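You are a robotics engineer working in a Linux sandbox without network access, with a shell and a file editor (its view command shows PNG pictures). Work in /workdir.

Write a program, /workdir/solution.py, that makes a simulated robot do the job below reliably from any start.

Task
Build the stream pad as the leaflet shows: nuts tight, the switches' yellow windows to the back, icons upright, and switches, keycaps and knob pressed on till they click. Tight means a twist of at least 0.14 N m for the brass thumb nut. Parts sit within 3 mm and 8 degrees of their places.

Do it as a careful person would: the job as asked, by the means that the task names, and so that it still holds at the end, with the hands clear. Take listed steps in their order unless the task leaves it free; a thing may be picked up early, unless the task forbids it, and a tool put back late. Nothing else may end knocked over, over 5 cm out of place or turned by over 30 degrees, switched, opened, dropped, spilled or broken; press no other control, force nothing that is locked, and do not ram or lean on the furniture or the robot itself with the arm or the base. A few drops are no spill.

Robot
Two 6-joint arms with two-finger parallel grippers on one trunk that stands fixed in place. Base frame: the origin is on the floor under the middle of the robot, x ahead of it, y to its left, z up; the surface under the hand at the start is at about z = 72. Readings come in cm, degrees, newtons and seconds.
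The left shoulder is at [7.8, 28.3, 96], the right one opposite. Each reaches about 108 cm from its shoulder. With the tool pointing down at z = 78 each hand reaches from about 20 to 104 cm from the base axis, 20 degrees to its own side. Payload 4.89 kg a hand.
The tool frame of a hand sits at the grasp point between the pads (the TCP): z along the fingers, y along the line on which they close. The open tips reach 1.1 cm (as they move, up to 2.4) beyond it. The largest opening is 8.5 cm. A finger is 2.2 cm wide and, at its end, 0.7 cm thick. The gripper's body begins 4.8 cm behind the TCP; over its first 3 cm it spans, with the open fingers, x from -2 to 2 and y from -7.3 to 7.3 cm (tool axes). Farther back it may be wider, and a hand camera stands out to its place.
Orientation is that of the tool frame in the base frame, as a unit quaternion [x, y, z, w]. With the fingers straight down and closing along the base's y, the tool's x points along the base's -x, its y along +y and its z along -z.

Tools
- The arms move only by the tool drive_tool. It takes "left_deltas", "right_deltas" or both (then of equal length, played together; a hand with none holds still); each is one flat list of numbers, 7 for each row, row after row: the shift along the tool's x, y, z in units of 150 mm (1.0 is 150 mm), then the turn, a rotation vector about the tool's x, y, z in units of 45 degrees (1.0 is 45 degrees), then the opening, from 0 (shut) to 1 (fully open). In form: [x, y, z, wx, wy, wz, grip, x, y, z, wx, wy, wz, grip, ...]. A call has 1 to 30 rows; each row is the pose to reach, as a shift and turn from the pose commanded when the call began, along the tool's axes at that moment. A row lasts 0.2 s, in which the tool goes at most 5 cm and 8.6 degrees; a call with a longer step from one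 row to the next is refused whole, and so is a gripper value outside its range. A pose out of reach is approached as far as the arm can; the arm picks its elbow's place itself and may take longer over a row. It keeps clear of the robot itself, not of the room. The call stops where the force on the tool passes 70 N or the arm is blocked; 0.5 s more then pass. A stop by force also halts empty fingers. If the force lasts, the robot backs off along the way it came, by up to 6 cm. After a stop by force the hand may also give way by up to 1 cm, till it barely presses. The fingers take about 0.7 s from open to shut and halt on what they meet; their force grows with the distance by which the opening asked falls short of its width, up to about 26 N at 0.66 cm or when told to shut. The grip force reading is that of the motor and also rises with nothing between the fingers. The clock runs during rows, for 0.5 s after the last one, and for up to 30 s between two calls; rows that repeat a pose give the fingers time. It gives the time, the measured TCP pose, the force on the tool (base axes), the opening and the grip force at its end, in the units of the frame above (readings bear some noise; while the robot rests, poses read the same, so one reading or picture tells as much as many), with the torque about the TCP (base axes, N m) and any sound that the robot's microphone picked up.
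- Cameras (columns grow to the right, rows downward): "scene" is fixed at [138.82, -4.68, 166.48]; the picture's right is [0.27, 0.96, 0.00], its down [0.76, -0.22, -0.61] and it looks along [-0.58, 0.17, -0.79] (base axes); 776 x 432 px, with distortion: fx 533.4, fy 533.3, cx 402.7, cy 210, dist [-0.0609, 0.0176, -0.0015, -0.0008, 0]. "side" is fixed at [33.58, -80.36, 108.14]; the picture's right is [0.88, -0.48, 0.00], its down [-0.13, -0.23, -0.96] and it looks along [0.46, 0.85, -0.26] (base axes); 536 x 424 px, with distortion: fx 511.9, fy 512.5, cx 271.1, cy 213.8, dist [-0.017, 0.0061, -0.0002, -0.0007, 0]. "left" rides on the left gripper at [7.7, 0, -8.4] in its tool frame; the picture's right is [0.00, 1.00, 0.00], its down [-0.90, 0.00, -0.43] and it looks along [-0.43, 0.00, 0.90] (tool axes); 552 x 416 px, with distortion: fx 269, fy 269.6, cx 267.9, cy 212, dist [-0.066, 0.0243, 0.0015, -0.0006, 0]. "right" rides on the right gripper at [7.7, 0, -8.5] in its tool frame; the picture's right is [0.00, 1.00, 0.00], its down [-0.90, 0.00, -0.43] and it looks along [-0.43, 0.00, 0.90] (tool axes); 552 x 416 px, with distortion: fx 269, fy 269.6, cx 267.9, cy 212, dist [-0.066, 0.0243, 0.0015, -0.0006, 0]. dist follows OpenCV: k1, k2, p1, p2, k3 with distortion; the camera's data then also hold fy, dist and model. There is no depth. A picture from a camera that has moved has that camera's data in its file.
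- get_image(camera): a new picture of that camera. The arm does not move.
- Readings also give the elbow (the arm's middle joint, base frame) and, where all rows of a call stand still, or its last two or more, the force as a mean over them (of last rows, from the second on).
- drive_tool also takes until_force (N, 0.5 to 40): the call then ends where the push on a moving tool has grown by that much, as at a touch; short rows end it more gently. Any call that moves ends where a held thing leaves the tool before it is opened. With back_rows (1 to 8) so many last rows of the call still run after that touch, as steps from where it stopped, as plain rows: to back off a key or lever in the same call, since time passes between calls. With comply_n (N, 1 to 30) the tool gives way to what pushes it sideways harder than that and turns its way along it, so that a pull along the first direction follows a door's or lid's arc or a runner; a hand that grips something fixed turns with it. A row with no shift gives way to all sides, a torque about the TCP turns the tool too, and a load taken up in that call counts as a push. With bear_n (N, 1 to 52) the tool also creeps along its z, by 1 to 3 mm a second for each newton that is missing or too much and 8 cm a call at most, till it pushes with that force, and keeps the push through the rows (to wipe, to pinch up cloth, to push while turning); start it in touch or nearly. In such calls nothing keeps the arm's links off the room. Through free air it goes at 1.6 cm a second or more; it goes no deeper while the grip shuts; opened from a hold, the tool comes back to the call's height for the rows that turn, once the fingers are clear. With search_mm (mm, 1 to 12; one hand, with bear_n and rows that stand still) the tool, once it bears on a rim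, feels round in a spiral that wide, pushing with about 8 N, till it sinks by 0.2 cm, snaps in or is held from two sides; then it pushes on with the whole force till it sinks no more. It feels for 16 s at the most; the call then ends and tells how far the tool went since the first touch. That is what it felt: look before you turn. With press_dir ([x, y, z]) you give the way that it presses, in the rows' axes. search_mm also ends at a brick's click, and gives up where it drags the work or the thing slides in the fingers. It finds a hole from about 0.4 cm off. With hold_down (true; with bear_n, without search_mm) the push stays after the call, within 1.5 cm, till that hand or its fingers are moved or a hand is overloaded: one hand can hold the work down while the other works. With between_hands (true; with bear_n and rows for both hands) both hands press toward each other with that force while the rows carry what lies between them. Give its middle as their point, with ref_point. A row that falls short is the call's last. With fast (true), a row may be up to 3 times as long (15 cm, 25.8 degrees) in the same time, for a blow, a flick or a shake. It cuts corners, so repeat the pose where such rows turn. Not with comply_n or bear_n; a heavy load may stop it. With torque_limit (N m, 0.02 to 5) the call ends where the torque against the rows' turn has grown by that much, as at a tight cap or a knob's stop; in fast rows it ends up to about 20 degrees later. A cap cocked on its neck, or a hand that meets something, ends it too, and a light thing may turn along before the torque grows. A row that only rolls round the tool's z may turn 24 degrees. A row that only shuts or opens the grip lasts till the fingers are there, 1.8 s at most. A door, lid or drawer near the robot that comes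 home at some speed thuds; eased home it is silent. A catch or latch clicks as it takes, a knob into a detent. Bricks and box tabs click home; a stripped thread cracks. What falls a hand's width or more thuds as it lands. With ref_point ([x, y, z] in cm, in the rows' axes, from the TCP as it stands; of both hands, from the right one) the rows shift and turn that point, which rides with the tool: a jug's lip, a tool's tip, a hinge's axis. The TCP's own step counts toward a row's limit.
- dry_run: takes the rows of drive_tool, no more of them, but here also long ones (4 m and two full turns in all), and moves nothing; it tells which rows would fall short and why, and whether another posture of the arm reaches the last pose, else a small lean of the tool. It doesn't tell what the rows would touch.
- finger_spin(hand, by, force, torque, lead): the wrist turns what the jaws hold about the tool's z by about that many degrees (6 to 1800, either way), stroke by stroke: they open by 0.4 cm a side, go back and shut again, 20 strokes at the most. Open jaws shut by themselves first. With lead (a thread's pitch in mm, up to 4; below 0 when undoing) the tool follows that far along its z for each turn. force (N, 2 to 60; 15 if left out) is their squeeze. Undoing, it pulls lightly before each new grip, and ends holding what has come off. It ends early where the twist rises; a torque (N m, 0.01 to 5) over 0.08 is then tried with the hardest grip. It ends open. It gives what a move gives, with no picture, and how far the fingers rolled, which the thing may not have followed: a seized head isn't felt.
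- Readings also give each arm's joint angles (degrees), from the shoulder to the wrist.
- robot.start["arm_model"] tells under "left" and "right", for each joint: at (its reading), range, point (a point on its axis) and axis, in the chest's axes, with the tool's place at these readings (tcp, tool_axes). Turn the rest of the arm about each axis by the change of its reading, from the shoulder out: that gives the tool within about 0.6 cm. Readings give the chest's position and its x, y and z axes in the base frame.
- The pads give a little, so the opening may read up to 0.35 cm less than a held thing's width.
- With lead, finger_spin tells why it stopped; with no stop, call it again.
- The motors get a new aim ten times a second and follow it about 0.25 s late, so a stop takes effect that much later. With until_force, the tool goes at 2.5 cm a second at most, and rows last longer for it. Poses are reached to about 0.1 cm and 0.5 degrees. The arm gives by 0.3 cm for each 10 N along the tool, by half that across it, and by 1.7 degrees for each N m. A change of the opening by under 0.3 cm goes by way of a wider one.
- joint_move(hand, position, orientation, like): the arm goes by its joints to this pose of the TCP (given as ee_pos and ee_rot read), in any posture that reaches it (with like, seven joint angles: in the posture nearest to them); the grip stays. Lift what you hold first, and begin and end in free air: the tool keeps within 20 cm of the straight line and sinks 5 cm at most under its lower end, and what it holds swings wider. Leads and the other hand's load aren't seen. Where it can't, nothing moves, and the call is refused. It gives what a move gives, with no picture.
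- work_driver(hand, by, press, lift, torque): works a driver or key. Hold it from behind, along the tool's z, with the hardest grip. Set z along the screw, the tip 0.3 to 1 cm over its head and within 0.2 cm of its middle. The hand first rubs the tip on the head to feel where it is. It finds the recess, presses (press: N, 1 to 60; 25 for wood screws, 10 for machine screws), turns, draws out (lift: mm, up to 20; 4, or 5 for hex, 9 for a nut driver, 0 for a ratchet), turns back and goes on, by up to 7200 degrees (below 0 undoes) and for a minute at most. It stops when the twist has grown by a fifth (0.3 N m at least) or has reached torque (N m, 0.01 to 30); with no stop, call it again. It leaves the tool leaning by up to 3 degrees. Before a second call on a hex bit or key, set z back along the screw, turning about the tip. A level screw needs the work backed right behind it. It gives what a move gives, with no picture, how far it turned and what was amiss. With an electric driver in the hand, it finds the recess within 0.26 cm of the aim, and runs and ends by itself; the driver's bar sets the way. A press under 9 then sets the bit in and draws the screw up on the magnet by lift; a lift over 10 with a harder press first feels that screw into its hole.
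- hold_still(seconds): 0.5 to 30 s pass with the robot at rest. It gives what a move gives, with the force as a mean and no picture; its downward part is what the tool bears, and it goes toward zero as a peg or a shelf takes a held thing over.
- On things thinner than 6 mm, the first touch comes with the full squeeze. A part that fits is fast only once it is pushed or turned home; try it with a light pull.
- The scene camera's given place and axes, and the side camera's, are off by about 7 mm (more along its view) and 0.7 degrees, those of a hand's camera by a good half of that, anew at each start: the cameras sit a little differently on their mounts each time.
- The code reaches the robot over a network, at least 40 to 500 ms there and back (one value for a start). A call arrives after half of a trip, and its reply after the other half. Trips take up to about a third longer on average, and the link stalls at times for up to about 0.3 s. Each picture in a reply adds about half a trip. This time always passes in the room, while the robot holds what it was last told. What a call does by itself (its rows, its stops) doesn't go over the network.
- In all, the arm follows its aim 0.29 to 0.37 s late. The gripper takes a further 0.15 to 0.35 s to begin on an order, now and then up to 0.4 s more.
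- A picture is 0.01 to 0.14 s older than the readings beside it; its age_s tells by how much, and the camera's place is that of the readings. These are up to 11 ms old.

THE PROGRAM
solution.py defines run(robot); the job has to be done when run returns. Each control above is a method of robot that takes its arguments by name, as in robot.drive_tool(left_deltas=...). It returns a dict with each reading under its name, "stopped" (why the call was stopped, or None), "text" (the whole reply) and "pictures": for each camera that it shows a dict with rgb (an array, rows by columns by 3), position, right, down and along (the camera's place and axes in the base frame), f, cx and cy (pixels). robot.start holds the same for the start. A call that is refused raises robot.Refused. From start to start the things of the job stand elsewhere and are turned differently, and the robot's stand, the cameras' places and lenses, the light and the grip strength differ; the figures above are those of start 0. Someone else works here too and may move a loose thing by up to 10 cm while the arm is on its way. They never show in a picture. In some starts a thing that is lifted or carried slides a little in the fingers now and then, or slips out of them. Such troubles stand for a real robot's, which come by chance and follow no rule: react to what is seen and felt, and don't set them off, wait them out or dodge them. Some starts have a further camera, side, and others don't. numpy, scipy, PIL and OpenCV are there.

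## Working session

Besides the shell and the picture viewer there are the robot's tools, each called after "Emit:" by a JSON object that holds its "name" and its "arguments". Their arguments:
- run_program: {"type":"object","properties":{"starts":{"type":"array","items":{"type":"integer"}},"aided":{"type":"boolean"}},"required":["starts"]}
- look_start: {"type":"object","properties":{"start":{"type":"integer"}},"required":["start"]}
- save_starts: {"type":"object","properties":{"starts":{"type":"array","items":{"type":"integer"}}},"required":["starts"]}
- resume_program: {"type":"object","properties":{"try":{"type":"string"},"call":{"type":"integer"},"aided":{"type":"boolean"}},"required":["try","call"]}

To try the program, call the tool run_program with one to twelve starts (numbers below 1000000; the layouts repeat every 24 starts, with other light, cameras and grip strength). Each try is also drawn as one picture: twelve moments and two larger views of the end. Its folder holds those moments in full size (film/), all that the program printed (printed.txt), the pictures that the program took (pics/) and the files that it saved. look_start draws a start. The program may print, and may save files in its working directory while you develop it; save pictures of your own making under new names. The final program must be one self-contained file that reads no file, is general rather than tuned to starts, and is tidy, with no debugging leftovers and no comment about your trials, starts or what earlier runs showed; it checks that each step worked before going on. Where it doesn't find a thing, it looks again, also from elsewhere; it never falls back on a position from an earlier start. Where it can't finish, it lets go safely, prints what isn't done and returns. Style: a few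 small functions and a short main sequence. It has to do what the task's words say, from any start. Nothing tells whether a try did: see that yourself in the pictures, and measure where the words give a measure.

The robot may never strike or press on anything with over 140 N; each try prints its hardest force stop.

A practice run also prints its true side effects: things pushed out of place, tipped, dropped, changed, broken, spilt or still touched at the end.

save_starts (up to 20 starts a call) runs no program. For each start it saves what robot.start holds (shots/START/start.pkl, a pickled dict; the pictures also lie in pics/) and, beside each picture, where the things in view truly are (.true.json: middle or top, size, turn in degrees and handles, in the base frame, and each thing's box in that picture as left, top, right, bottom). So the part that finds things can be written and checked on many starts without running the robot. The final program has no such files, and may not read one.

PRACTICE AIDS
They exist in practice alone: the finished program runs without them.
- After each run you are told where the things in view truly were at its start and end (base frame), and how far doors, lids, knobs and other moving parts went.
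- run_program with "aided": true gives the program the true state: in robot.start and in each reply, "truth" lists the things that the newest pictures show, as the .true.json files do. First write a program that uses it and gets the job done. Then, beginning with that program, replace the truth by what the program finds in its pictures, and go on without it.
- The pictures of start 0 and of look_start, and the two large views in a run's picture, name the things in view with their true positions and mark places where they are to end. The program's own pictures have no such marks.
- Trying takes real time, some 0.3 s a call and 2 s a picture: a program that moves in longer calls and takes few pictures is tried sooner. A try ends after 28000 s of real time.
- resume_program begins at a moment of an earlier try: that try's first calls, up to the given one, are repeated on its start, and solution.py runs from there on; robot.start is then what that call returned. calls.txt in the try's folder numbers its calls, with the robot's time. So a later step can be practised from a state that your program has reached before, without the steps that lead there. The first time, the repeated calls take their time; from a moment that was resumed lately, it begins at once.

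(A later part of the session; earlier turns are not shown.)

```bash
cd /workdir && cat src/j_steps.py src/k_main.py
```

```text
# ---------------------------------------------------------------- the steps of the leaflet

EXACTLY_OVER = (0.05, 0.05, 0.15)
# Where round its aim a keycap or the knob is tried on its stem.
NUDGES = [np.zeros(3), *(turn(np.outer((0, 180, 90, 270, 45, 225, 135, 315), Z)) @ (0.14 * X))]


def stacked(bench, slab):
    """The pose of the next layer on the pad."""
    place, axes = bench.poses[CASE]
    return place + (bench.stack + slab.thickness) * Z, axes


def lies_at(pose, place, within):
    """Whether a layer with that pose lies flat, at a place's height and within that distance of it."""
    offset = pose[0] - place
    return np.linalg.norm(offset[:2]) < within and abs(offset[2]) < 0.25 and angle_between(pose[1][:, 2], Z) < 2.5


def layer_grasps(bench, slab):
    """Yields the grasps across a layer that reach a little below its lower edge: worth, grasp and the layer's pose in it.

    The squeeze levels a layer that lies a little aslant; the tool rolls with one that lies more so.
    Where the lower edge lies on the board, the tool leans: only the corners of the fingertips can catch it there.
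    """
    (place, axes), boxes = bench.poses[slab], bench.boxes(slab)
    slant = swing(axes[:, 0], axes[:, 0] * (1, 1, 0))
    levelled = turn(unit(slant) * min(np.linalg.norm(slant), 12)) @ axes
    below = slab.thickness + abs(axes[:, 0] @ levelled[:, 2]) * slab.half[0] + 0.3
    pitches = (-40, 30) if place[2] - abs(levelled[2, 0]) * slab.half[0] - below < bench.level + 0.1 else (0,)
    for pitch, aside, opening in itertools.product(pitches, (0, 2, -2, 4, -4, 5.5, -5.5), (7, 6.1)):
        tool = tool_axes(90, pitch)
        corner = np.array([-1.1 * np.sign(tool[2, 0].round(3)), 0, tip_reach(5.4)])
        grasp = Grasp(bench.left, corner + tool.T @ (0, aside, below), tool.T, opening)
        gaps = [room(bench, grasp, (place + lift * Z, levelled), boxes, opening) for lift in (0.45, 0.1)]
        if bench.within_reach(bench.left, *grasp.tool_for(*bench.berth(slab))):
            yield np.minimum(gaps, 0.3) @ (4, 2) + 0.2 * opening - 0.15 * abs(aside), grasp, (place, levelled)


def is_hemmed_in(bench, slab):
    """Whether a layer leans on the pad or lies so close beside it that a finger has no room there."""
    (place, axes), (middle, pad_axes) = bench.poses[slab], bench.poses[CASE]
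    across, along, _ = abs((place - middle) @ pad_axes)
    lower_edge = place[2] - abs(axes[2, 0]) * slab.half[0] - bench.level
    log("! hemmed?", across, along, lower_edge, best_of(layer_grasps(bench, slab))[0])
    return across < 9.2 and along < 11 and lower_edge < 0.9 and abs(axes[:, 0] @ pad_axes[:, 1]) < 0.6


def drag_clear(bench, slab):
    """Drag a layer away from the pad with the fingertips' corners, which catch in its holes if it has any."""
    hand, (place, axes), (middle, pad_axes) = bench.left, bench.poses[slab], bench.poses[CASE]
    side = np.sign((place - middle) @ pad_axes[:, 0])
    away, hold = side * pad_axes[:, 0], place - side * KEYS[0][0] * axes[:, 0]
    tool = tool_axes(heading(axes), 25 * side)
    corner = tool @ (-1.1 * np.sign(tool[2, 0]), 0, tip_reach(1.7))
    hand.opening = 1.7
    bench.go(hand, hold - corner + 2.5 * Z, tool)
    hand.settle(hold - corner + 1.2 * Z, tool, 0.1)
    hand.feel(-2 * Z, 2, 0.12)
    shift = min(11 - (place - middle) @ away, 8) * away
    hand.drive(hand.line((hand.place, tool), (hand.place + shift, tool), 0.28), bear_n=5, press_dir=(-tool[2]).tolist())
    hand.rise(3)
    bench.poses[slab] = np.r_[(place + shift - away)[:2], bench.level + slab.thickness], turn(heading(axes) * Z)
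    bench.locate(slab)


def take_layer(bench, slab):
    seen = bench.poses[slab]
    grasp, pose = bench.pick(list(layer_grasps(bench, slab)), seen[0], 7)
    log("! take layer", grasp.offset, grasp.opening, grasp.axes[2])
    pick_up(bench, grasp, pose, lambda view: refine([view], slab, seen, reaches=(2,))[0] > 0.15, (3.5, 5.8))
    del bench.poses[slab]
    grasp.hand.load = [(*grasp.offset + grasp.axes @ (x, y, 0), 0.4) for x in (-2.5, 0, 2.5) for y in range(-8, 9, 2)]
    return grasp


def lower_layer(bench, slab, grasp):
    """Bring the held layer in over the case's end and lower it over the studs. Returns whether it went."""
    hand, (place, axes) = grasp.hand, grasp.tool_for(*stacked(bench, slab))
    bench.go(hand, place + bench.poses[CASE][1] @ (0, 17, 3.5), axes)
    for _ in range(3):
        place, axes = grasp.tool_for(*stacked(bench, slab))
        bench.go(hand, place + 3.5 * Z, axes)
        view = hand.look()
        (place, axes), tool = grasp.held_at(*view.tool), view.tool[1]
        fits = [refine([view], slab, (place + shift * axes[:, 1], axes), tool.T, tool.T[1:], (8, 3, 1.5))
                for shift in ticks(2.5, 0.6)]
        share, held = best_of(fits)
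        log("! in hand", round(share, 2), tool.T @ (held[0] - place), turn_vector(held[1] @ axes.T))
        if share < 0.3:
            return False
        grasp.offset, grasp.axes = tool.T @ (held[0] - view.tool[0]), tool.T @ held[1]
        place, axes = grasp.tool_for(*stacked(bench, slab))
        hand.settle(place + 2.3 * Z, axes, EXACTLY_OVER)
        hand.feel(-2.5 * Z, 5)
        log("! height", hand.place - place)
        if hand.place[2] > place[2] + 0.8:
            hand.search()
            log("! height", hand.place - place)
        if hand.place[2] < place[2] + 0.8:
            return True
    return False


def carry_layer(bench, slab, to_pad):
    """Lay a layer on the pad or, if it isn't to go there or won't, on its rails. Then see how it lies."""
    grasp, went = take_layer(bench, slab), False
    hand = grasp.hand
    try:
        went = to_pad and lower_layer(bench, slab, grasp)
        if not went:
            place, axes = grasp.tool_for(*bench.berth(slab))
            bench.go(hand, place + 2.5 * Z, axes)
            hand.feel(-3 * Z, 3)
    finally:
        place, axes = grasp.held_at(hand.place, hand.axes)
        height = (stacked(bench, slab) if went else bench.berth(slab))[0][2]
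        bench.poses[slab] = np.r_[place[:2], height], turn(heading(axes) * Z)
    hand.let_go(6.8 - hand.width, 4)
    bench.locate(slab)


def lay(bench, slab):
    """Put a layer on the pad and see that it lies flat there. One that has fallen goes back on its rails first."""
    bench.locate(slab)
    if not lies_at(bench.poses[slab], stacked(bench, slab)[0], 1.5):
        for _ in range(2):
            if is_hemmed_in(bench, slab):
                drag_clear(bench, slab)
        if not lies_at(bench.poses[slab], bench.berth(slab)[0], 3):
            carry_layer(bench, slab, to_pad=False)
        bench.locate(CASE)
        carry_layer(bench, slab, to_pad=True)
    if not lies_at(bench.poses[slab], stacked(bench, slab)[0], 1.5):
        raise Trouble("the layer doesn't lie flat on the pad")
    place, axes = bench.poses.pop(slab)
    bench.poses[CASE] = np.r_[place[:2], bench.poses[CASE][0][2]], turn(heading(axes) * Z)
    bench.layers.append(slab)


def has_slid(grasp, part, view):
    """Whether the held part shows anywhere else between the fingers than where it was gripped."""
    (place, axes), shifts = grasp.held_at(*view.tool), ticks(0.61, 0.05)
    places = place + np.outer(shifts, view.tool[1][:, 0])
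    scores = Sight(view, place, shaded=True).score(part.shape, places, np.tile(axes, (len(shifts), 1, 1)))
    log("! hold %.2f %.2f %.2f" % (shifts[scores.argmax()], scores.max(), scores[abs(shifts) < 0.17].max()))
    keep("hold", kind=part.kind, expected=(place, axes))
    return scores.max() > scores[abs(shifts) < 0.17].max() + 0.15


def lower_onto(bench, part, grasp, spot, spin):
    """Lower the held part into the mouth of its seat, but not home, since the fingers could tug it out again."""
    hand, (rim, depth), is_top = grasp.hand, APPROACHES[part.kind], part.kind not in ("nut", "switch")
    width = hand.width

    def seated_tool():
        seat = bench.seat(part.kind, spot)
        return grasp.tool_for(seat.place, seat.axes @ spin)

    def is_in():
        log("! height", hand.place - place, bench.unlatched)
        if hand.width < width - 0.3:
            hand.load = []
            raise Slip("it slipped out of the fingers")
        if is_top and bench.unlatched > 0:
            raise Trouble("a switch popped out")
        return hand.place[2] < place[2] + (rim + depth) / 2

    place, axes = seated_tool()
    bench.go(hand, place + (rim + 1.6) * Z, axes)
    view = hand.look()
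    if has_slid(grasp, part, view):
        raise Trouble("it slid in the fingers")
    bench.track_pad([view])
    place, axes = seated_tool()
    for aside in NUDGES if is_top else NUDGES[:1]:
        hand.settle(place + aside + (rim + 0.25) * Z, axes, EXACTLY_OVER)
        hand.sink(place + aside + depth * Z, 5 if part.kind == "switch" else 2.5)
        if is_in():
            return
        if is_top:
            hand.rise(0.3)
    if not is_top:
        hand.search()
    if not is_in():
        raise Trouble(f"the {part.kind} won't go in")


def bring_to_seat(bench, kind, spot):
    """Fetch a part and lower it onto the pad. Returns the hand, which still holds it."""
    if CASE not in bench.records:
        bench.records[CASE] = bench.survey(CASE), bench.poses[CASE]
    part, grasp, spin = fetch(bench, kind, spot)
    try:
        lower_onto(bench, part, grasp, spot, spin)
    except Trouble:
        log("! trouble while holding")
        if grasp.hand.load:
            set_down(bench, part, grasp)
        raise
    return grasp.hand


def screw_on(bench, spot):
    """Put a nut on a stud and spin it down till the twist asked for is reached."""
    hand = bring_to_seat(bench, "nut", spot)
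    hand.let_go(1, 0)
    hand.settle(np.r_[hand.place[:2], bench.seat("nut", spot).place[2] + tip_reach(2.2) + 0.3], hand.axes, 0.06)
    tight = any("rose to the torque" in hand.call("finger_spin", hand=hand.name, by=1200, lead=0.8, torque=0.2)
                for _ in range(5))
    hand.let_go(0.5)
    if not tight:
        raise Trouble("the nut doesn't get tight")
    bench.fitted["nut", spot] = 0
    del bench.records[CASE]


def press(bench, kind, spot, force):
    """Press on a part with the left hand's shut fingertips; on a keycap gently at first, to spare its switch."""
    hand, seat, unlatched = bench.left, bench.seat(kind, spot), bench.unlatched
    place = seat.place + (seat.shape.height / 2 + tip_reach(0)) * Z
    turns = [tool_axes(heading(seat.axes) + yaw) for yaw in (0, 90, 180, 270)]
    axes = max(turns, key=lambda axes: 9 * hand.reaches(place, axes) + np.trace(axes.T @ hand.axes))
    hand.opening = 0
    bench.go(hand, place + 1.8 * Z, axes)
    for push in (0.4 * force, 0.7 * force, force) if kind in ICONS else (force,):
        hand.settle(place + 0.7 * Z, axes, 0.1)
        hand.feel(-(1.1 + 0.035 * push + bench.fitted[kind, spot]) * Z, push, min(push / 50, 0.15))
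        log("! pressed", kind, spot, push, hand.place - place, "unlatched", bench.unlatched)
        if bench.unlatched != unlatched:
            break
    hand.move(place + 1.8 * Z)


def click_home(bench):
    """Press the loose parts on the pad, and if need be the bare switches again, till all have been heard to click."""
    for force in (8, 15, 24):
        topmost = {spot: kind for kind, spot in bench.fitted}
        jobs = [(kind, spot) for spot, kind in topmost.items() if kind == "switch" or bench.fitted[kind, spot]]
        for job in sorted(jobs, key=lambda job: -bench.fitted[job]):
            unlatched = bench.unlatched
            if unlatched > 0:
                press(bench, *job, force)
            if bench.unlatched < unlatched or unlatched <= 0:
                bench.fitted[job] = 0
    if bench.unlatched > 0:
        raise Trouble("a part on the pad doesn't click")


def askew(views, seat):
    """By how much the part on a seat is turned from its proper way; infinite if the views don't show it there."""
    score, place, axes = fit_upright([Sight(view, seat.place) for view in views], seat.shape, seat.place)
    angle = abs(wrap(heading(axes) - heading(seat.axes))) * seat.shape.square
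    log("! sits", seat.kind, "%.2f" % score, place - seat.place, "%.1f" % angle)
    keep("sits", kind=seat.kind, seat=(seat.place, seat.axes))
    return angle if score > 0.5 * LEAST_SCORE[seat.kind] and seat.distance(place) < 0.4 else np.inf


def check_seat(bench, kind, spot):
    """See that the loose part on a seat is the right way round. Returns the views."""
    views = bench.survey(CASE)
    if kind != "switch" and bench.unlatched > 1:
        raise Trouble("a switch popped out")
    if askew(views, bench.seat(kind, spot)) > (6.5 if kind in ICONS else 25):
        raise Trouble(f"the {kind} doesn't sit right")
    return views


def release(bench, hand, kind):
    """Let go of a part on its seat. A finger that would open against a keycap is raised over it first."""
    gap = clearance(bench.fixtures(), gripper_spheres(hand.width + 0.4), hand.place, hand.axes)
    if kind in ICONS and gap < 0.06:
        hand.settle(hand.place + (0.1 - gap) * Z, hand.axes, (0.07, 0.07, 0.04))
        log("! raised %.2f ->  %.2f" % (gap, clearance(bench.fixtures(), gripper_spheres(hand.width + 0.4), hand.place, hand.axes)))
    hand.let_go(0.4)


def plug_in(bench, kind, spot):
    """Put a part on its seat and see that it sits right. A keycap or the knob is also pressed home."""
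    if kind != "switch":
        click_home(bench)
    try:
        release(bench, bring_to_seat(bench, kind, spot), kind)
    except Slip:
        if bench.seat(kind, spot).distance(bench.busy.place) > 1:
            raise
        log("! slipped over the seat")
        bench.busy.let_go(0.6)
    bench.fitted[kind, spot] = 0.15
    try:
        views = check_seat(bench, kind, spot)
        if kind != "switch":
            click_home(bench)
    except Trouble:
        del bench.fitted[kind, spot]
        raise
    bench.records[CASE] = views, bench.poses[CASE]


# ---------------------------------------------------------------- the job

# Within the front row, the order leaves the fingers a free pair of sides on all keycaps but one.
KEYCAPS = [("yellow", KEYS[1]), ("orange", KEYS[2]), ("red", KEYS[3]),
           ("purple", KEYS[5]), ("green", KEYS[7]), ("blue", KEYS[6]), ("pink", KEYS[4])]


def inspect(bench):
    """Look the finished pad over."""
    views, topmost = bench.locate(CASE), {spot: kind for kind, spot in bench.fitted}
    bench.track_pad(views)
    faults = [kind for spot, kind in topmost.items() if askew(views, bench.seat(kind, spot)) > 8]
    if faults or bench.unlatched > 0:
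        raise Failure(f"{bench.unlatched} parts haven't clicked; out of place: {', '.join(faults) or 'none'}")


STEPS = [("finding the parts", Bench.set_up),
         ("circuit board", lay, CIRCUIT), ("foam", lay, FOAM), ("plate", lay, PLATE),
         *[("thumb nut", screw_on, stud) for stud in STUDS],
         *[("switch", plug_in, "switch", key) for _, key in KEYCAPS],
         *[(f"{colour} keycap", plug_in, colour, key) for colour, key in KEYCAPS],
         ("knob", plug_in, "knob", KEYS[0]), ("last check", inspect)]


def put_down(hand):
    """Lower what a hand may still hold till it rests on something, and let it go."""
    if hand.load:
        hand.feel(-12 * Z, 3, 0.45)
        hand.let_go(1.5)


def recover(bench):
    """After a trouble, clear the pad and the holder of stray parts and look at everything anew."""
    put_down(bench.busy)
    if CASE in bench.records:
        for slab in (CASE, HOLDER):
            for _ in range(3):
                part = bench.stray(slab)
                if not part:
                    break
                bring_in(bench, part, rough=part.tilt > 10 or part.score < LEAST_SCORE[part.kind])
        bench.take_stock(bench.scan())


def persist(bench, step, *arguments):
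    """Do a step, and try again if it goes wrong or a fit or a plan finds nothing to go on."""
    for attempt in range(14):
        try:
            if attempt:
                recover(bench)
            return step(bench, *arguments)
        except (Trouble, ValueError) as trouble:
            log("! TROUBLE", trouble, bench.busy.place, _tb.format_exc() if isinstance(trouble, ValueError) else "")
            bench.mishaps.append(bench.busy.place + tip_reach(2) * bench.busy.axes[:, 2])
            reason = trouble
    raise Failure(reason)


def withdraw(bench):
    for hand in bench.hands:
        with contextlib.suppress(Trouble):
            put_down(hand)
            bench.park(hand)


def run(robot):
    bench = Bench(robot)
    for number, (_, *step) in enumerate(STEPS):
        try:
            persist(bench, *step)
        except Failure as failure:
            print(f"Stopped: {failure}. Not done: {', '.join(name for name, *_ in STEPS[number:])}.")
            break
    withdraw(bench)
```

```bash
cd /workdir && cat src/c_hand.py src/h_bench.py
```

```text
# ---------------------------------------------------------------- the arms

FULL_OPENING = 8.5
LOWEST_FOREARM = 85
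# How much higher than it reads each tool is.
HEIGHT_BIASES = {"left": -0.058, "right": 0.043}


def tip_reach(opening):
    """How far the fingertips stand beyond the TCP at this opening."""
    return np.interp(opening, [0, 1.7, 3.0, 4.2, 5.5, 7.0, 8.5], [2.41, 2.44, 2.35, 2.2, 1.97, 1.6, 1.08])


class Hand:
    """One arm: its kinematics, its moves and its camera."""

    def __init__(self, robot, name):
        self.robot, self.name, self.reply = robot, name, robot.start
        model = robot.start["arm_model"][name]
        point, axis = np.array(model["point"]), np.array(model["axis"])
        self.base = point[0] + robot.start["chest position"]
        self.span = sum(np.linalg.norm(np.cross(point[b] - point[a], axis[1])) for a, b in ((1, 3), (3, 4)))
        self.offset = (point[5] - point[0]) @ axis[1]
        self.wrist = abs((point[6] - point[5]) @ axis[5])
        self.length = abs((model["tcp"] - point[5]) @ axis[6])
        self.mount, self.lens, self.bias, self.biases = np.zeros(6), LENS_PLACE.copy(), np.zeros(3), []
        self.opening, self.load, self.clicks = FULL_OPENING, [], 0

    def look(self):
        """Take a picture. The camera's place also shows by how much the tool's reading is off."""
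        view = View(self.robot.get_image(camera=self.name)["pictures"][self.name], self.mount, self.lens)
        self.biases.append(view.tool[0] - self.read("ee_pos"))
        self.bias = np.median(self.biases[-9:], axis=0)
        return view

    def place_lens(self):
        """Allow for a camera that rides farther along its view than usual, which makes the tool seem lower."""
        shift = (HEIGHT_BIASES[self.name] - self.bias[2]) / LENS_AXES[2, 2]
        if abs(shift) > 0.05:
            self.lens += shift * LENS_AXES[:, 2]
            self.biases.clear()

    def read(self, key):
        return np.array(self.reply[f"{self.name}_{key}"])

    @property
    def place(self):
        return self.read("ee_pos") + self.bias

    @property
    def axes(self):
        return Rotation.from_quat(self.read("ee_rot")).as_matrix()

    @property
    def width(self):
        return float(self.read("grip_width"))

    def posture(self, place, axes):
        """Where the forearm ends at a pose, seen from the shoulder, the arm's heading and the wrist's roll."""
        wrist = place - self.length * axes[:, 2] - self.base
        pan = np.arctan2(wrist[1], wrist[0]) - np.arcsin(np.clip(self.offset / np.hypot(*wrist[:2]), -1, 1))
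        side = np.array([-np.sin(pan), np.cos(pan), 0])
        link = unit(np.cross(axes[:, 2], side))
        roll = np.arctan2(-link @ axes[:, 1], -link @ axes[:, 0])
        return wrist - self.wrist * link - self.offset * side, np.degrees(pan), np.degrees(roll)

    def reaches(self, place, axes):
        """Whether the arm can take up a pose, with its forearm well above the things on the table."""
        forearm, pan, roll = self.posture(place, axes)
        sideways = abs(axes[:, 2] @ turn(pan * Z)[:, 1])
        high_enough = self.base[2] + forearm[2] > LOWEST_FOREARM
        return high_enough and np.linalg.norm(forearm) < self.span - 0.6 and abs(roll) < 170 and sideways < 0.88

    def call(self, control, **arguments):
        """Use one of the robot's controls and count the parts heard to snap in or pop out. Returns the reply's text."""
        try:
            self.reply = getattr(self.robot, control)(**arguments)
        except self.robot.Refused as refusal:
            raise Trouble(f"the {self.name} hand refused a move: {refusal}") from None
        text = self.reply["text"]
        heard = " ".join(re.findall(r"heard:.*", text))
        self.clicks += heard.count("snap") - heard.count("pop")
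        if self.load and ("left the tool" in text or self.width < 0.5):
            self.load = []
            raise Slip("it slipped out of the fingers")
        return text

    def drive(self, poses, **options):
        """Play poses as rows. Returns why the call ended early, if it did."""
        place, axes = self.place, self.axes
        rows = [np.r_[axes.T @ (p - place) / 15, turn_vector(axes.T @ a) / 45, self.opening / FULL_OPENING]
                for p, a in poses]
        text = self.call("drive_tool", **{self.name + "_deltas": np.ravel(rows).tolist()}, **options)
        fell_short = "out of reach" in text and np.linalg.norm(self.place - poses[-1][0]) > 1
        return self.reply["stopped"] or ("out of reach" if fell_short else None)

    def line(self, first, last, step=4.2, sweep=7.8):
        """Poses along a straight line; the wrist rolls the way round that its joint allows."""
        (start, start_axes), (place, axes) = first, last
        (lean0, yaw0), (lean1, yaw1) = lean_and_yaw(start_axes), lean_and_yaw(axes)
        (_, pan0, roll0), (_, pan1, roll1) = self.posture(*first), self.posture(*last)
        expected = roll1 - roll0 + pan1 - pan0
        spin = expected + wrap(yaw1 - yaw0 - expected)
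        lean = np.linalg.norm(lean1 - lean0)
        count = int(max(np.linalg.norm(place - start) / step, (abs(spin) + lean) / sweep)) + 1
        return [(start + (place - start) * u, turn(lean0 + (lean1 - lean0) * u) @ tool_axes(yaw0 + spin * u))
                for u in np.arange(1, count + 1) / count]

    def move(self, place, axes=None, brisk=False):
        goal = place, self.axes if axes is None else axes
        poses = self.line((self.place, self.axes), goal, *((7, 18) if brisk else ()))
        for first in range(0, len(poses), 30):
            short = self.drive(poses[first:first + 30], **({"fast": True} if brisk else {}))
            if short:
                raise Trouble(f"{self.name} hand: {short}")

    def rise(self, height):
        self.move(self.place + height * Z)

    def grip(self, opening):
        self.opening = float(np.clip(opening, 0, FULL_OPENING))
        self.drive([(self.place, self.axes)])

    def settle(self, place, axes, within):
        """Move to a pose and take out what the arm misses it by, unless something is in the way."""
        for _ in range(5):
            self.move(place, axes)
            if (abs(place - self.place) < within).all() or np.linalg.norm(self.read("contact_force")) > 3:
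                break

    def feel(self, shift, force, step=0.2):
        """Move until something pushes back. Returns whether it did."""
        poses = self.line((self.place, self.axes), (self.place + shift, self.axes), step)
        return bool(self.drive(poses, until_force=force))

    def sink(self, place, force):
        """Go down to a place, unless something pushes back first."""
        for _ in range(3):
            if self.place[2] < place[2] + 0.05 or self.feel(place - self.place, force, 0.1):
                break

    def search(self, force=10):
        """Feel round for the hole under what the hand holds, and push it in."""
        self.drive([(self.place, self.axes)] * 3, bear_n=force, search_mm=3)

    def let_go(self, gap, height=3):
        self.load = []
        self.grip(self.width + gap)
        if height:
            self.rise(height)


# ---------------------------------------------------------------- the workbench

# The rails and the leaflet's easel, from the board's middle: (x, y, half length, half width, height).
FITTINGS = [(0, 22.85, 13, 0.45, 1.0), (0, 33.15, 13, 0.45, 1.0), (29, 43, 11.3, 22.5, 7), (30.4, 43, 9.9, 22.5, 33)]
# The share of its edges that shows a slab to be where it is expected.
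SURE_SHARES = {CASE: 0.25, CIRCUIT: 0.62, FOAM: 0.4, PLATE: 0.68}
TRAVEL_HEIGHT = 10
SURVEY_ANGLES = [(-70, -12), (0, 5), (70, -12)]
# How far above the case's top each part's foot is when it is home.
SEAT_HEIGHTS = {"nut": 0.65, "switch": 0.16, "knob": 0.73, **dict.fromkeys(ICONS, 1.37)}
POINT = np.zeros((1, 4))


def gripper_spheres(opening):
    """The hand as spheres (x, y, z, radius) in the tool's frame."""
    tip = tip_reach(opening)
    fingers = [(x, side * (opening / 2 + y), tip - back, 0)
               for back, thickness in ((0, 0.7), (0.7, 0.8), (1.5, 1.0), (2.5, 1.5), (4.5, 2.8))
               for x in (-1.1, -0.55, 0, 0.55, 1.1) for y in (0, thickness) for side in (-1, 1)]
    body = [(0, y, -6.8, 2.4) for y in (-5.2, -2, 2, 5.2)]
    wrist = [(0, 0, -10, 5.8), (0, 0, -14, 6.4), (0, 0, -19, 6.4), (0, 0, -25, 7.5)]
    return np.array(fingers + body + [(*LENS_PLACE, 2.4)] + wrist)


def clearance(boxes, spheres, place, axes):
    """The least gap between the posed spheres and the boxes, each (x, y, yaw, half x, half y, rounding, top)."""
    centres = place + spheres[:, :3] @ axes.T
    x, y, yaw, half_x, half_y, rounding, top = boxes.T[:, :, None]
    local = (centres[:, 0] - x + 1j * (centres[:, 1] - y)) * np.exp(-1j * np.radians(yaw))
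    dx, dy, above = abs(local.real) - half_x, abs(local.imag) - half_y, centres[:, 2] - top
    beside = np.hypot(np.maximum(dx, 0), np.maximum(dy, 0)) + np.minimum(np.maximum(dx, dy), 0) - rounding
    gaps = np.hypot(np.maximum(beside, 0), np.maximum(above, 0)) + np.minimum(np.maximum(beside, above), 0)
    return (gaps - spheres[:, 3]).min()


def box_on(pose, x, y, half_x, half_y, height):
    return (*(pose[0] + pose[1] @ (x, y, 0))[:2], heading(pose[1]), half_x, half_y, 0, pose[0][2] + height)


class Bench:
    """The two hands and all that they know of the things on the table."""

    def __init__(self, robot):
        self.left, self.right = self.hands = Hand(robot, "left"), Hand(robot, "right")
        self.poses = {}  # of the slabs that aren't on the pad
        self.layers = []  # the slabs on the pad
        self.loose = []  # the small parts that lie about
        self.fitted = {}  # the small parts on the pad, as (kind, spot): by how much each stands proud
        self.records = {}  # of the pad and the holder: views of it in good order, and its pose then
        self.mishaps = []  # the places where something went wrong
        self.busy = self.left  # the hand that isn't parked

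    @property
    def level(self):
        """The height of the work board's top."""
        return self.poses[BOARD][0][2] if self.poses else 72.9

    def berth(self, slab):
        place, axes = self.poses[BOARD]
        return place + axes @ (*BERTHS[slab], slab.rise), axes

    def seat(self, kind, spot):
        """A part as it sits or is to sit on the pad."""
        place, axes = self.poses[CASE]
        height = SEAT_HEIGHTS[kind] + self.fitted.get((kind, spot), 0) + SHAPES[kind].height / 2
        return Part(kind, place + axes @ (*spot, height), axes)

    @property
    def unlatched(self):
        """How many of the parts on the pad have yet to click, or have popped out since."""
        return sum(kind != "nut" for kind, _ in self.fitted) - self.left.clicks - self.right.clicks

    @property
    def stack(self):
        return sum(layer.thickness for layer in self.layers)

    def fixtures(self, without=None):
        """The table, what belongs on it and the pad as far as it is built, as boxes."""
        rows = [(0, 0, 0, 999, 999, 0, self.level - BOARD.thickness)]
        rows += [box_on(pose, 0, 0, *slab.half, abs(pose[1][2, :2]) @ slab.half) for slab, pose in self.poses.items()
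                 if slab is not without]
        if self.poses:
            rows += [box_on(self.poses[BOARD], *fitting) for fitting in FITTINGS]
            rows += [box_on(self.poses[CASE], 0, 0, *PLATE.half, self.stack)]
        return np.array(rows + [self.seat(*job).box for job in self.fitted])

    def boxes(self, without=None):
        """All that a hand must keep clear of."""
        rows = [part.box for part in self.loose if part is not without]
        if self.poses:
            rows += [box_on(self.poses[CASE], *pin, 0.3, 0.3, 2.05) for pin in STUDS + KEYS[:len(self.layers) > 0]]
        return np.r_[self.fixtures(without), np.reshape(rows, (-1, 7))]

    def floor(self, place):
        """The height of what lies under a point."""
        return max(box[6] for box in self.fixtures() if clearance(box[None], POINT, place * (1, 1, 0), DOWN) < 0)

    def park(self, hand):
        if hand.place[2] < self.level + TRAVEL_HEIGHT:
            hand.rise(self.level + TRAVEL_HEIGHT - hand.place[2])
        hand.move(np.r_[56, hand.base[1] * 1.2, self.level + 25], DOWN, brisk=True)

    def go(self, hand, place, axes):
        """Take a hand to a pose, just high enough over what is in the way. The other hand makes room first."""
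        if self.busy is not hand:
            self.park(self.left if hand is self.right else self.right)
            self.busy = hand
        spheres, boxes = np.r_[gripper_spheres(hand.opening), np.reshape(hand.load, (-1, 4))], self.boxes()
        for height in self.level + np.array([0, 6.5, 8, TRAVEL_HEIGHT]):
            start, end = (np.r_[p[:2], max(p[2], height)] for p in (hand.place, place))
            if all(clearance(boxes, spheres, *pose) > 0.9 for pose in hand.line((start, hand.axes), (end, axes), 1)):
                break
        if start[2] > hand.place[2] + 0.2:
            hand.move(start, brisk=not hand.load)
        hand.move(end, axes, brisk=not hand.load)
        if end[2] > place[2]:
            hand.move(place, axes, brisk=not hand.load)

    def within_reach(self, hand, place, axes):
        raised = np.r_[place[:2], max(place[2], self.level + TRAVEL_HEIGHT)]
        return hand.reaches(place, axes) and hand.reaches(raised, axes)

    def viewpoint(self, hand, target, yaw, pitch=0, distance=16.5):
        """A free pose that shows the target, turned by about yaw from the arm's heading; it leans out if it must."""
        outward = unit((target - hand.base) * (1, 1, 0))
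        spheres, boxes = gripper_spheres(FULL_OPENING), self.boxes()
        for lean, more in itertools.product((0, 12, 24, 36, 48), (0, 2.5, 5)):
            turned = np.degrees(np.arctan2(outward[1], outward[0])) + np.clip(yaw * (1 + lean / 30), -140, 140)
            pose = aim_camera(target, turn(lean * np.cross(outward, Z)) @ tool_axes(turned, pitch), distance + more)
            if self.within_reach(hand, *pose) and clearance(boxes, spheres, *pose) > 1.3:
                return pose
        return None

    def views(self, hand, target, angles, distance=16.5):
        """Pictures of a point from each (yaw, pitch) that the hand can take up."""
        hand.opening, views = FULL_OPENING, []
        for yaw, pitch in angles:
            pose = self.viewpoint(hand, target, yaw, pitch, distance)
            if pose:
                self.go(hand, *pose)
                views.append(hand.look())
        if not views:
            raise Trouble("no view of that place")
        return views

    def nearer_hand(self, place):
        return min(self.hands, key=lambda hand: np.linalg.norm(place - hand.base) - 4 * (hand is self.busy))

    def scan(self, x=80, pitch=-LENS_TILT):
        """Pictures from above, in a row along the table."""
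        views = []
        for hand, side, stops in ((self.right, -1, (-7, -21, -35, -49)), (self.left, 1, (0, 14, 28, 42, 56))):
            hand.opening = FULL_OPENING
            for y in stops:
                pose = aim_camera(np.array([x, y + (x - 80) * 0.7, self.level]), tool_axes(90 * side, pitch), 26)
                if self.within_reach(hand, *pose):
                    self.go(hand, *pose)
                    views.append(hand.look())
        return views

    def calibrate(self, hand, slab):
        """Make a hand's camera exact by looking at a slab from all sides. Returns where that puts the board."""
        angles = [(-135, 10), (-80, -35), (-25, 8), (25, -30), (80, 10), (135, -25)]
        for _ in range(2):
            miss, pose = fit_mount(self.views(hand, self.poses[slab][0], angles, 20), slab, self.poses[slab])
            if miss < 0.4:
                hand.place_lens()
                self.poses[slab] = pose
                return pose[0] - self.poses[BOARD][1] @ (*BERTHS[slab], slab.rise)
            hand.mount[:] = 0
        raise Trouble(f"the {hand.name} camera's views don't agree")

    def set_up(self):
        """Find the board and the things on it."""
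        views = self.scan()
        self.poses[BOARD] = spot(views, BOARD, np.array([80, 5, self.level]), (30, 58), 0.3)[1]
        self.poses.update({slab: self.berth(slab) for slab in BERTHS})
        middles = self.calibrate(self.left, (PLATE, FOAM)[len(self.mishaps) % 2]), self.calibrate(self.right, HOLDER)
        log("! board", middles[0], middles[1] - middles[0], heading(self.poses[BOARD][1]))
        if np.linalg.norm(middles[0] - middles[1]) > 1.5:
            raise Trouble("the hands don't agree on where the board is")
        self.poses[BOARD] = refine(views, BOARD, (np.mean(middles, 0), self.poses[BOARD][1]), reaches=(4, 2.5, 1.5))[1]
        self.poses.update({slab: self.berth(slab) for slab in (CASE, TRAY, *LAYERS)})
        self.records[HOLDER] = self.survey(HOLDER), self.poses[HOLDER]
        self.take_stock(views)

    def add(self, parts):
        """List the parts that aren't known yet, the likeliest first."""
        for part in sorted(filter(None, parts), key=lambda part: -part.score):
            known = self.loose + [self.seat(*job) for job in self.fitted if job[0] == part.kind]
            if all(np.linalg.norm(other.place - part.place) > 1.2 for other in known):
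                self.loose.append(part)

    def take_stock(self, views):
        """List the loose parts that the views show on the board and the table."""
        seen = []
        for view in views:
            for place in blobs(view, self.level + 0.4):
                height, eye = self.floor(place) + 0.7, view.pose[0]
                if height < self.level + 1.8:
                    middle = place + (place - eye) * (height - place[2]) / (place - eye)[2]
                    seen.append(recognise([view], middle, (X, Y)))
        self.add(seen)

    def setbacks(self, place, within=2):
        """How often something has gone wrong at a place."""
        return sum(np.linalg.norm((place - other)[:2]) < within for other in self.mishaps)

    def pick(self, options, place, within=2):
        """The option of most worth; the more often things have gone wrong at the place, the more it is varied."""
        spread = 0.3 * max(self.setbacks(place, within) - 1, 0)
        whims = np.random.default_rng(len(self.mishaps)).normal(0, spread, len(options))
        return options[np.argmax(whims + [option[0] for option in options])][1:]

    def examine(self, guess):
        """Look at a listed part and its neighbours from close by. Returns what truly lies there."""
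        hand, twist = self.nearer_hand(guess.place), (0, 40, -40)[self.setbacks(guess.place) % 3]
        angles = [(twist - 55, 0), (twist + 55, 0)]
        views = self.views(hand, guess.place, angles[::1 if hand.posture(hand.place, hand.axes)[2] > 0 else -1])
        for old in [part for part in self.loose if part.distance(guess.place) < 4.5]:
            self.loose.remove(old)
            if stands_out(views, np.r_[old.place[:2], self.floor(old.place)]):
                part = recognise(views, old.place)
                if part and all(map(part.shows_in, views)):
                    self.add([self.straightened(part, views)])
                elif old is not guess:
                    self.add([old])
        return next((part for part in self.loose if part.distance(guess.place) < 1.3), None)

    def straightened(self, part, views):
        """The part standing upright on what is under it, if the views bear that out; else as it is."""
        middle = np.r_[part.place[:2], self.floor(part.place) + part.shape.height / 2]
        score, place, axes = fit_upright([Sight(view, middle) for view in views], part.shape, middle)
        upright = score > (0.75 if part.tilt < 9 else 0.93) * part.score and abs(place[2] - part.place[2]) < 0.5
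        return Part(part.kind, place, axes, part.score) if upright else part

    def searches(self, kind):
        """Search ever more widely for a part, and yield after each search the kinds that are worth a close look."""
        yield [kind]
        self.take_stock(self.scan())
        yield [kind]
        yield SHAPES
        for x in (70, 88, 60):
            self.take_stock(self.scan(x))
            yield [kind]

    def find(self, kind):
        """A loose part of that kind, measured from close by."""
        for kinds in self.searches(kind):
            guesses = [part for part in self.loose if part.kind in kinds]
            guesses.sort(key=lambda part: (part.kind != kind, self.setbacks(part.place) > 1, -part.score))
            for guess in guesses:
                part = self.examine(guess)
                if part and part.kind == kind:
                    return part
                log("! examined", guess.kind, guess.place, "%.1f" % guess.score, "->", part and part.kind)
        raise Trouble(f"no {kind} is to be seen")

    def locate(self, slab):
        """Measure a slab where it was last known. If it isn't there, search round that place from higher up."""
        last = pose = self.poses[slab]
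        least = SURE_SHARES[slab]
        for distance in (26, 34, 42, None):
            views = self.views(self.left, pose[0], SURVEY_ANGLES, 19)
            share, pose = best_of(fit_slab(views, slab, pose, (reach, 3, 1.5)) for reach in (4, 9))
            if share <= least and slab is not CASE:
                share, pose = best_of([(share, pose), *(fit for fit in fits_round(views, slab, pose) if fit[0] > 0.6)])
            log("! locate", round(share, 2), pose[0], turn_vector(pose[1]))
            if share > least:
                self.poses[slab] = pose
                return views
            if distance:
                views = self.views(self.left, last[0], [(-20, -12), (-100, -12), (60, -12)], distance)
                share, pose = best_of([fit_slab(views, slab, pose), *search_slab(views, slab, last[0], self.level)])
                least = min(least, 0.32)
                log("! searched", round(share, 2), pose[0], turn_vector(pose[1]))
        raise Trouble("a piece of the pad isn't to be seen")

    def track_pad(self, views):
        """Follow the pad, which a push may shift, by the rims of the plate, its holes and what is on it."""
        rims = {hole[:2]: hole for hole in KEY_HOLES[1:]}
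        for kind, spot in self.fitted:
            half, height, _ = SHAPES[kind].rims[0]
            height += SEAT_HEIGHTS[kind] + self.fitted[kind, spot] - self.stack
            rims[spot] = *spot, height, half, not SHAPES[kind].square
        place, axes = self.poses[CASE]
        pad = Slab((*PLATE.half * 2, 0), 0, PLATE.colour, rims.values())
        fits = [refine(views, pad, (place + self.stack * Z, axes), reaches=(reach, 2.5, 1.5)) for reach in (3, 6, 12)]
        share, (top, axes) = best_of(fits)
        log("! pad", round(share, 2), top - place - self.stack * Z, round(heading(axes), 2))
        if share < 0.3:
            raise Trouble("the pad isn't where it was")
        self.poses[CASE] = top - self.stack * Z, axes

    def survey(self, slab):
        """Views of the pad or the holder, each paired with the one on record from the same place."""
        if slab is CASE:
            views = self.locate(CASE)
            self.track_pad(views)
        else:
            views = self.views(self.right, self.poses[slab][0], SURVEY_ANGLES, 19)
        earlier, was = self.records.get(slab, ([], None))
        for view in views if earlier else ():
            carried = [old.carried(was, self.poses[slab]) for old in earlier]
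            view.before = min(carried, key=lambda old: np.linalg.norm(old.pose[0] - view.pose[0]))
        return views

    def stray(self, slab):
        """A part that has come to lie on or against the pad or the holder, if there is one."""
        views, (middle, axes) = self.survey(slab), self.poses[slab]
        for place in newcomers(views, middle):
            part = recognise(views, place, strictness=0) or Part("switch", place, axes)
            log("! newcomer", part.kind, part.place, "tilt %.0f score %.1f" % (part.tilt, part.score))
            margin = 2.2 if part.score > 0.4 * LEAST_SCORE[part.kind] else 0
            if (abs((part.place - middle) @ axes)[:2] < slab.half + margin).all() and self.setbacks(part.place) < 5:
                self.loose = [other for other in self.loose if other.distance(part.place) > 1.2] + [part]
                return part
        return None
```

```bash
cd /workdir && sed -n 1,45p src/f_slabs.py && sed -n 1,125p src/i_grasp.py && cat e0.py && cat mk.sh && ls -d runs/03[2-4]* && ls *.py | tr '\n' ' '
```

```text
# ---------------------------------------------------------------- measuring the flat things

class Slab:
    """A flat, oblong thing, posed by the middle of its top. A hole or rim is (x, y, height, half width, is round)."""

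    def __init__(self, size, rise, colour, holes=(), ground=(1, 1, 1)):
        self.half, self.thickness, self.rise = np.array(size[:2]) / 2, size[2], rise
        self.colour, self.ground, self.holes = colour, ground, list(holes)
        self.points, self.directions = self.edges()

    def template(self, step):
        x, y = np.meshgrid(*(ticks(half + 1, step) for half in self.half), indexing="ij")
        image = np.where(((abs(x) < self.half[0]) & (abs(y) < self.half[1]))[..., None], self.colour, self.ground)
        for hx, hy, _, half, _ in self.holes:
            image[np.maximum(abs(x - hx), abs(y - hy)) < half] = 0.3
        for slab, (bx, by) in BERTHS.items() if self is BOARD else ():
            image[(abs(x - bx) < slab.half[0]) & (abs(y - by) < slab.half[1])] = slab.colour
        return cv2.GaussianBlur(np.float32(image), (0, 0), 0.7)

    def edges(self):
        """Points on the outline and on the rims, and the edge's direction at each."""
        rows = []
        for *middle, half, is_round in [(0, 0, 0, self.half, False)] + self.holes:
            half = np.r_[half * np.ones(2), 0]
            for out, along in turn(np.outer(np.arange(0, 360, 30 if is_round else 90), Z)).transpose(0, 2, 1)[:, :2]:
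                spots = [0] if is_round else ticks(abs(along) @ half - 0.25, 0.25)
                rows += [np.r_[middle + out * half + along * spot, along] for spot in spots]
        return np.hsplit(np.array(rows), 2)


def ticks(half, step):
    return np.arange(-(half // step), half // step + 1) * step


KEYS = [(x, y) for x in (1.2, -1.2) for y in (-3.6, -1.2, 1.2, 3.6)]
STUDS = [(0, 7), (0, -7)]
STUD_HOLES = [(*stud, 0, 0.29, True) for stud in STUDS]
KEY_HOLES = [(*key, 0, 0.71, False) for key in KEYS]
TABLE_COLOUR = (0.62, 0.78, 0.6)
BOARD = Slab((32, 76, 0.9), 0, (1, 1, 1), ground=TABLE_COLOUR)
CASE = Slab((6.95, 17.3, 1.6), 1.6, (0.35, 0.65, 1.2))
HOLDER = Slab((7.2, 14.4, 1.18), 1.18, (1.7, 1.65, 1.5), [(1.5 * x, 1.5 * y, 0, 0.72, False) for x, y in KEYS])
TRAY = Slab((18, 15, 3.5), 2.6, (1.7, 1.4, 0.4), ground=TABLE_COLOUR)


# ---------------------------------------------------------------- taking things up

# How far above a part's foot the fingertips hold it for fitting.
GRIP_HEIGHTS = {"nut": 0.55, "switch": 0.74, "knob": 1.15, **dict.fromkeys(ICONS, 0.6)}
# How far above its seat a part that misses it meets the pad, and how far above it is let go.
APPROACHES = {"nut": (1.4, 0.2), "switch": (0.5, 0.24), "knob": (1.1, 0.7), **dict.fromkeys(ICONS, (0.42, 0.25))}


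class Grasp:
    """A hand's hold on a thing: the thing's pose in the tool's frame, and the opening with which to reach for it."""

    def __init__(self, hand, offset, axes, opening):
        self.hand, self.offset, self.axes, self.opening = hand, np.array(offset, float), axes, opening

    def tool_for(self, place, axes):
        tool = axes @ self.axes.T
        return place - tool @ self.offset, tool

    def held_at(self, place, axes):
        return place + axes @ self.offset, axes @ self.axes


def room(bench, grasp, pose, boxes, opening):
    """The gap that the hand leaves to all else when it holds the thing at a pose; far below zero out of reach."""
    tool = grasp.tool_for(*pose)
    return clearance(boxes, gripper_spheres(opening), *tool) if bench.within_reach(grasp.hand, *tool) else -9


def closings(part, rough=False):
    """Yields the ways to close on a part: the tool's yaw, the part's axes once squeezed, and its width till then.

    Rough ones take no heed of its faces, and leave it to the part to turn between the fingers.
    """
    if rough:
        normals = turn(np.outer(np.arange(0, 360, 22.5), Z)) @ X
    elif part.shape.square:
        normals = np.r_[part.axes.T[:2], -part.axes.T[:2]]
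    else:
        level = unit(np.cross(Z, part.axes[:, 2]) + 0.01 * X)
        normals = turn(np.outer(np.arange(0, 360, 30 if part.tilt < 15 else 180), Z)) @ level
    for normal in normals:
        across = unit(normal * (1, 1, 0))
        if angle_between(normal, across) < 46:
            width = 2 * abs(part.shape.points @ part.axes.T @ across).max()
            yield np.degrees(np.arctan2(-across[0], across[1])), turn(swing(normal, across)) @ part.axes, width


def fitting_grasp(bench, part, seat):
    """The best grasp from straight above with which one hand can take the part to its seat, if there is one."""
    boxes, best = bench.boxes(part), (0, None)
    depth = tip_reach(1.7) + GRIP_HEIGHTS[part.kind] - part.shape.height / 2
    holds = [(0, 0), (-0.3, 0), (0.3, 0), (0, 0.06)] if part.shape.square else [(0, 0)]
    goals = [seat.axes] if part.shape.square else seat.axes @ turn(np.outer(np.arange(0, 360, 45), Z))
    ways = itertools.product(bench.hands, closings(part), holds, (1.3, 0.5))
    for hand, (yaw, axes, width), (aside, higher), gap in ways:
        grasp = Grasp(hand, (aside, 0, depth + higher), tool_axes(yaw).T @ axes, width + gap)
        here = room(bench, grasp, (part.place, axes), boxes, grasp.opening)
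        for goal in goals if here > 0.12 else ():
            there = room(bench, grasp, (seat.place + APPROACHES[part.kind][1] * Z, goal), boxes, width)
            rolls = [abs(hand.posture(*grasp.tool_for(*pose))[2]) for pose in ((part.place, axes), (seat.place, goal))]
            worth = 3 + min(here, 0.4) + 3 * min(there, 0.3) + 0.3 * gap - 2 * abs(aside) - sum(rolls) / 700
            worth += 0.3 * (hand is bench.busy) - higher * (1.5 if part.kind in ICONS else 15)
            if there > -0.3 and worth > best[0]:
                best = worth, (grasp, axes, goal)
    return best[1]


def righting_grasps(bench, part, rough):
    """Yields grasps that may lean, each with its worth, the part's axes in it and the tool's pitch for setting down."""
    boxes, pitches = bench.boxes(part), (-30, 0, 30) if rough else range(-56, 33, 8)
    boxes = boxes[np.hypot(*(boxes[:, :2] - part.place[:2]).T) < 25 + np.hypot(*boxes[:, 3:5].T)]
    for hand, (yaw, axes, width), pitch in itertools.product(bench.hands, closings(part, rough), pitches):
        tool, (ahead, _, up) = tool_axes(yaw, pitch), turn(-yaw * Z) @ axes[:, 2]
        lean = np.degrees(np.arctan2(ahead, up))
        end_pitch = 0 if rough else np.clip(pitch + lean, -58, 34)
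        left = 180 if rough else abs(pitch + lean - end_pitch)
        if not bench.within_reach(hand, part.place - 2.4 * tool[:, 2], tool):
            continue
        extent = -(part.shape.points @ part.axes.T @ tool[:, 2]).min()
        covers = [cover for cover in (0.35, 0.1, -0.15, -0.28) if extent + cover > 0.3]
        for aside, cover, gap in itertools.product((0, -0.35, 0.35, -0.7, 0.7), covers, (1.0, 0.4, 1.6)[:2 + rough]):
            grasp = Grasp(hand, (aside, 0, tip_reach(1.7) - cover), tool.T @ axes, width + gap)
            here = min(room(bench, grasp, (part.place, axes), boxes, opening) for opening in (width, width + gap))
            end_tool = tool_axes(0, end_pitch)
            foot = (part.shape.points @ grasp.axes.T + grasp.offset) @ end_tool[2]
            drop = max(foot.min() - (gripper_spheres(width)[:, :3] @ end_tool[2]).min(), 0)
            worth = 8 * min(here, 0.2) + 0.4 * gap + 1.5 * cover - 0.7 * abs(aside) - 4 * drop - width
            if here > -0.3:
                yield worth - left / 12 - (abs(pitch) + abs(end_pitch)) / 150, grasp, axes, end_pitch


def pick_up(bench, grasp, pose, still_there, widths):
    """Close the hand on the thing at that pose and lift it. The grasp is corrected for where the tool came to rest."""
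    hand, (place, axes) = grasp.hand, grasp.tool_for(*pose)
    hand.opening = grasp.opening
    bench.go(hand, place + 3 * Z, axes)
    hand.settle(place + 1.8 * Z, axes, (0.1, 0.1, 0.3))
    if still_there and not still_there(hand.look()):
        raise Trouble("it has been moved")
    if hand.feel(place + 0.1 * Z - hand.place, 4, 0.3):
        hand.rise(0.1)
        if hand.place[2] > place[2] + 0.75:
            hand.move(place + 3 * Z)
            raise Trouble("the fingers met something on the way down")
    else:
        hand.settle(place, axes, (0.12, 0.12, 0.04))
    hand.grip(0)
    grasp.offset = hand.axes.T @ (pose[0] - hand.place) * (1, 0, 1)
    if not widths[0] < hand.width < widths[1]:
        hand.let_go(1)
        raise Trouble("the grip missed")
    hand.rise(2.5)


def take_part(bench, part, grasp, axes, rough=False):
    bench.loose.remove(part)
    still_there = None if rough or bench.setbacks(part.place) else part.shows_in
    try:
        pick_up(bench, grasp, (part.place, axes), still_there, (0.7, 2.7))
    except Trouble:
        bench.loose.append(part)
        raise
    grasp.hand.load = [(*grasp.offset, 1.1)]
_CAP=600
#!/bin/bash
# usage: mk.sh [experiment.py] [rundir call] -> solution.py with the development harness
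cd /workdir
python3 - "$2" "$3" > tmp/arm.py <<'P'
import pickle,sys
print('_ARM=',pickle.load(open('shots/0/start.pkl','rb'))['arm_model'])
from tools import records
print('_RESUME=',pickle.dumps([l for l in records('runs/'+sys.argv[1]) if l['tag']=='check' and l['n']==int(sys.argv[2])][0]) if sys.argv[1] else None)
P
cat src/*.py ${1:-e0.py} tmp/arm.py dbg.py > solution.py; python3 -m py_compile solution.py; python3 undefined.py; date
runs/032_start100
runs/032_start101
runs/032_start102
runs/032_start103
runs/032_start104
runs/032_start105
runs/032_start106
runs/032_start107
runs/032_start96
runs/032_start97
runs/032_start98
runs/032_start99
runs/033_start96
runs/034_start100
runs/034_start101
runs/034_start102
runs/034_start103
runs/034_start104
runs/034_start105
runs/034_start106
runs/034_start107
runs/034_start96
runs/034_start97
runs/034_start98
runs/034_start99
base.py dbg.py e0.py e1.py e2.py e21.py e22.py e23.py e24.py e25.py e26.py e27.py e28.py e3.py e30.py e31.py e34.py e4.py ed.py final.py inject.py lib.py mkres.py p1.py p2.py p3.py p4.py p5.py p6.py p7.py p8.py p9.py solution.py t1.py t10.py t11.py t12.py t13.py t14.py t15.py t16.py t17.py t18.py t19.py t2.py t20.py t21.py t22.py t23.py t24.py t25.py t26.py t27.py t28.py t29.py t3.py t30.py t31.py t32.py t33.py t34.py t35.py t36.py t37.py t38.py t39.py t4.py t40.py t41.py t5.py t50.py t51.py t52.py t53.py t54.py t55.py t6.py t60.py t61.py t62.py t63.py t64.py t65.py t66.py t67.py t68.py t69.py t7.py t70.py t71.py t72.py t73.py t8.py t9.py tools.py undefined.py vis.py 
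```

```bash
cd /workdir && nproc && for d in runs/032*; do echo $d $(ls -l --time-style=+%H:%M $d/pics | awk 'NR>1{print $6}' | sort | sed -n '1p;$p' | tr '\n' ' ') $(wc -l < $d/calls.txt) $(ls $d/pics/*.png | wc -l) $(tail -1 $d/printed.txt | cut -c1-100); done; ls -t *.py | head -5
```

```text
2
runs/032_start100 00:00 00:00 927 227
runs/032_start101 00:00 00:00 950 218
runs/032_start102 00:00 00:00 970 243
runs/032_start103 00:00 00:00 945 251
runs/032_start104 00:00 00:00 960 244
runs/032_start105 00:00 00:00 987 232
runs/032_start106 00:00 00:00 3008 966 TimeoutError: wall cap
runs/032_start107 00:00 00:00 295 99 Stopped: the fingers met something on the way down. Not done: circuit board, foam, plate, thumb nut,
runs/032_start96 00:00 00:00 341 116 Stopped: the fingers met something on the way down. Not done: plate, thumb nut, thumb nut, switch, s
runs/032_start97 00:00 00:00 1144 299
runs/032_start98 00:00 00:00 1225 331
runs/032_start99 00:00 00:00 1371 369
solution.py
e34.py
t73.py
e0.py
mkres.py
```

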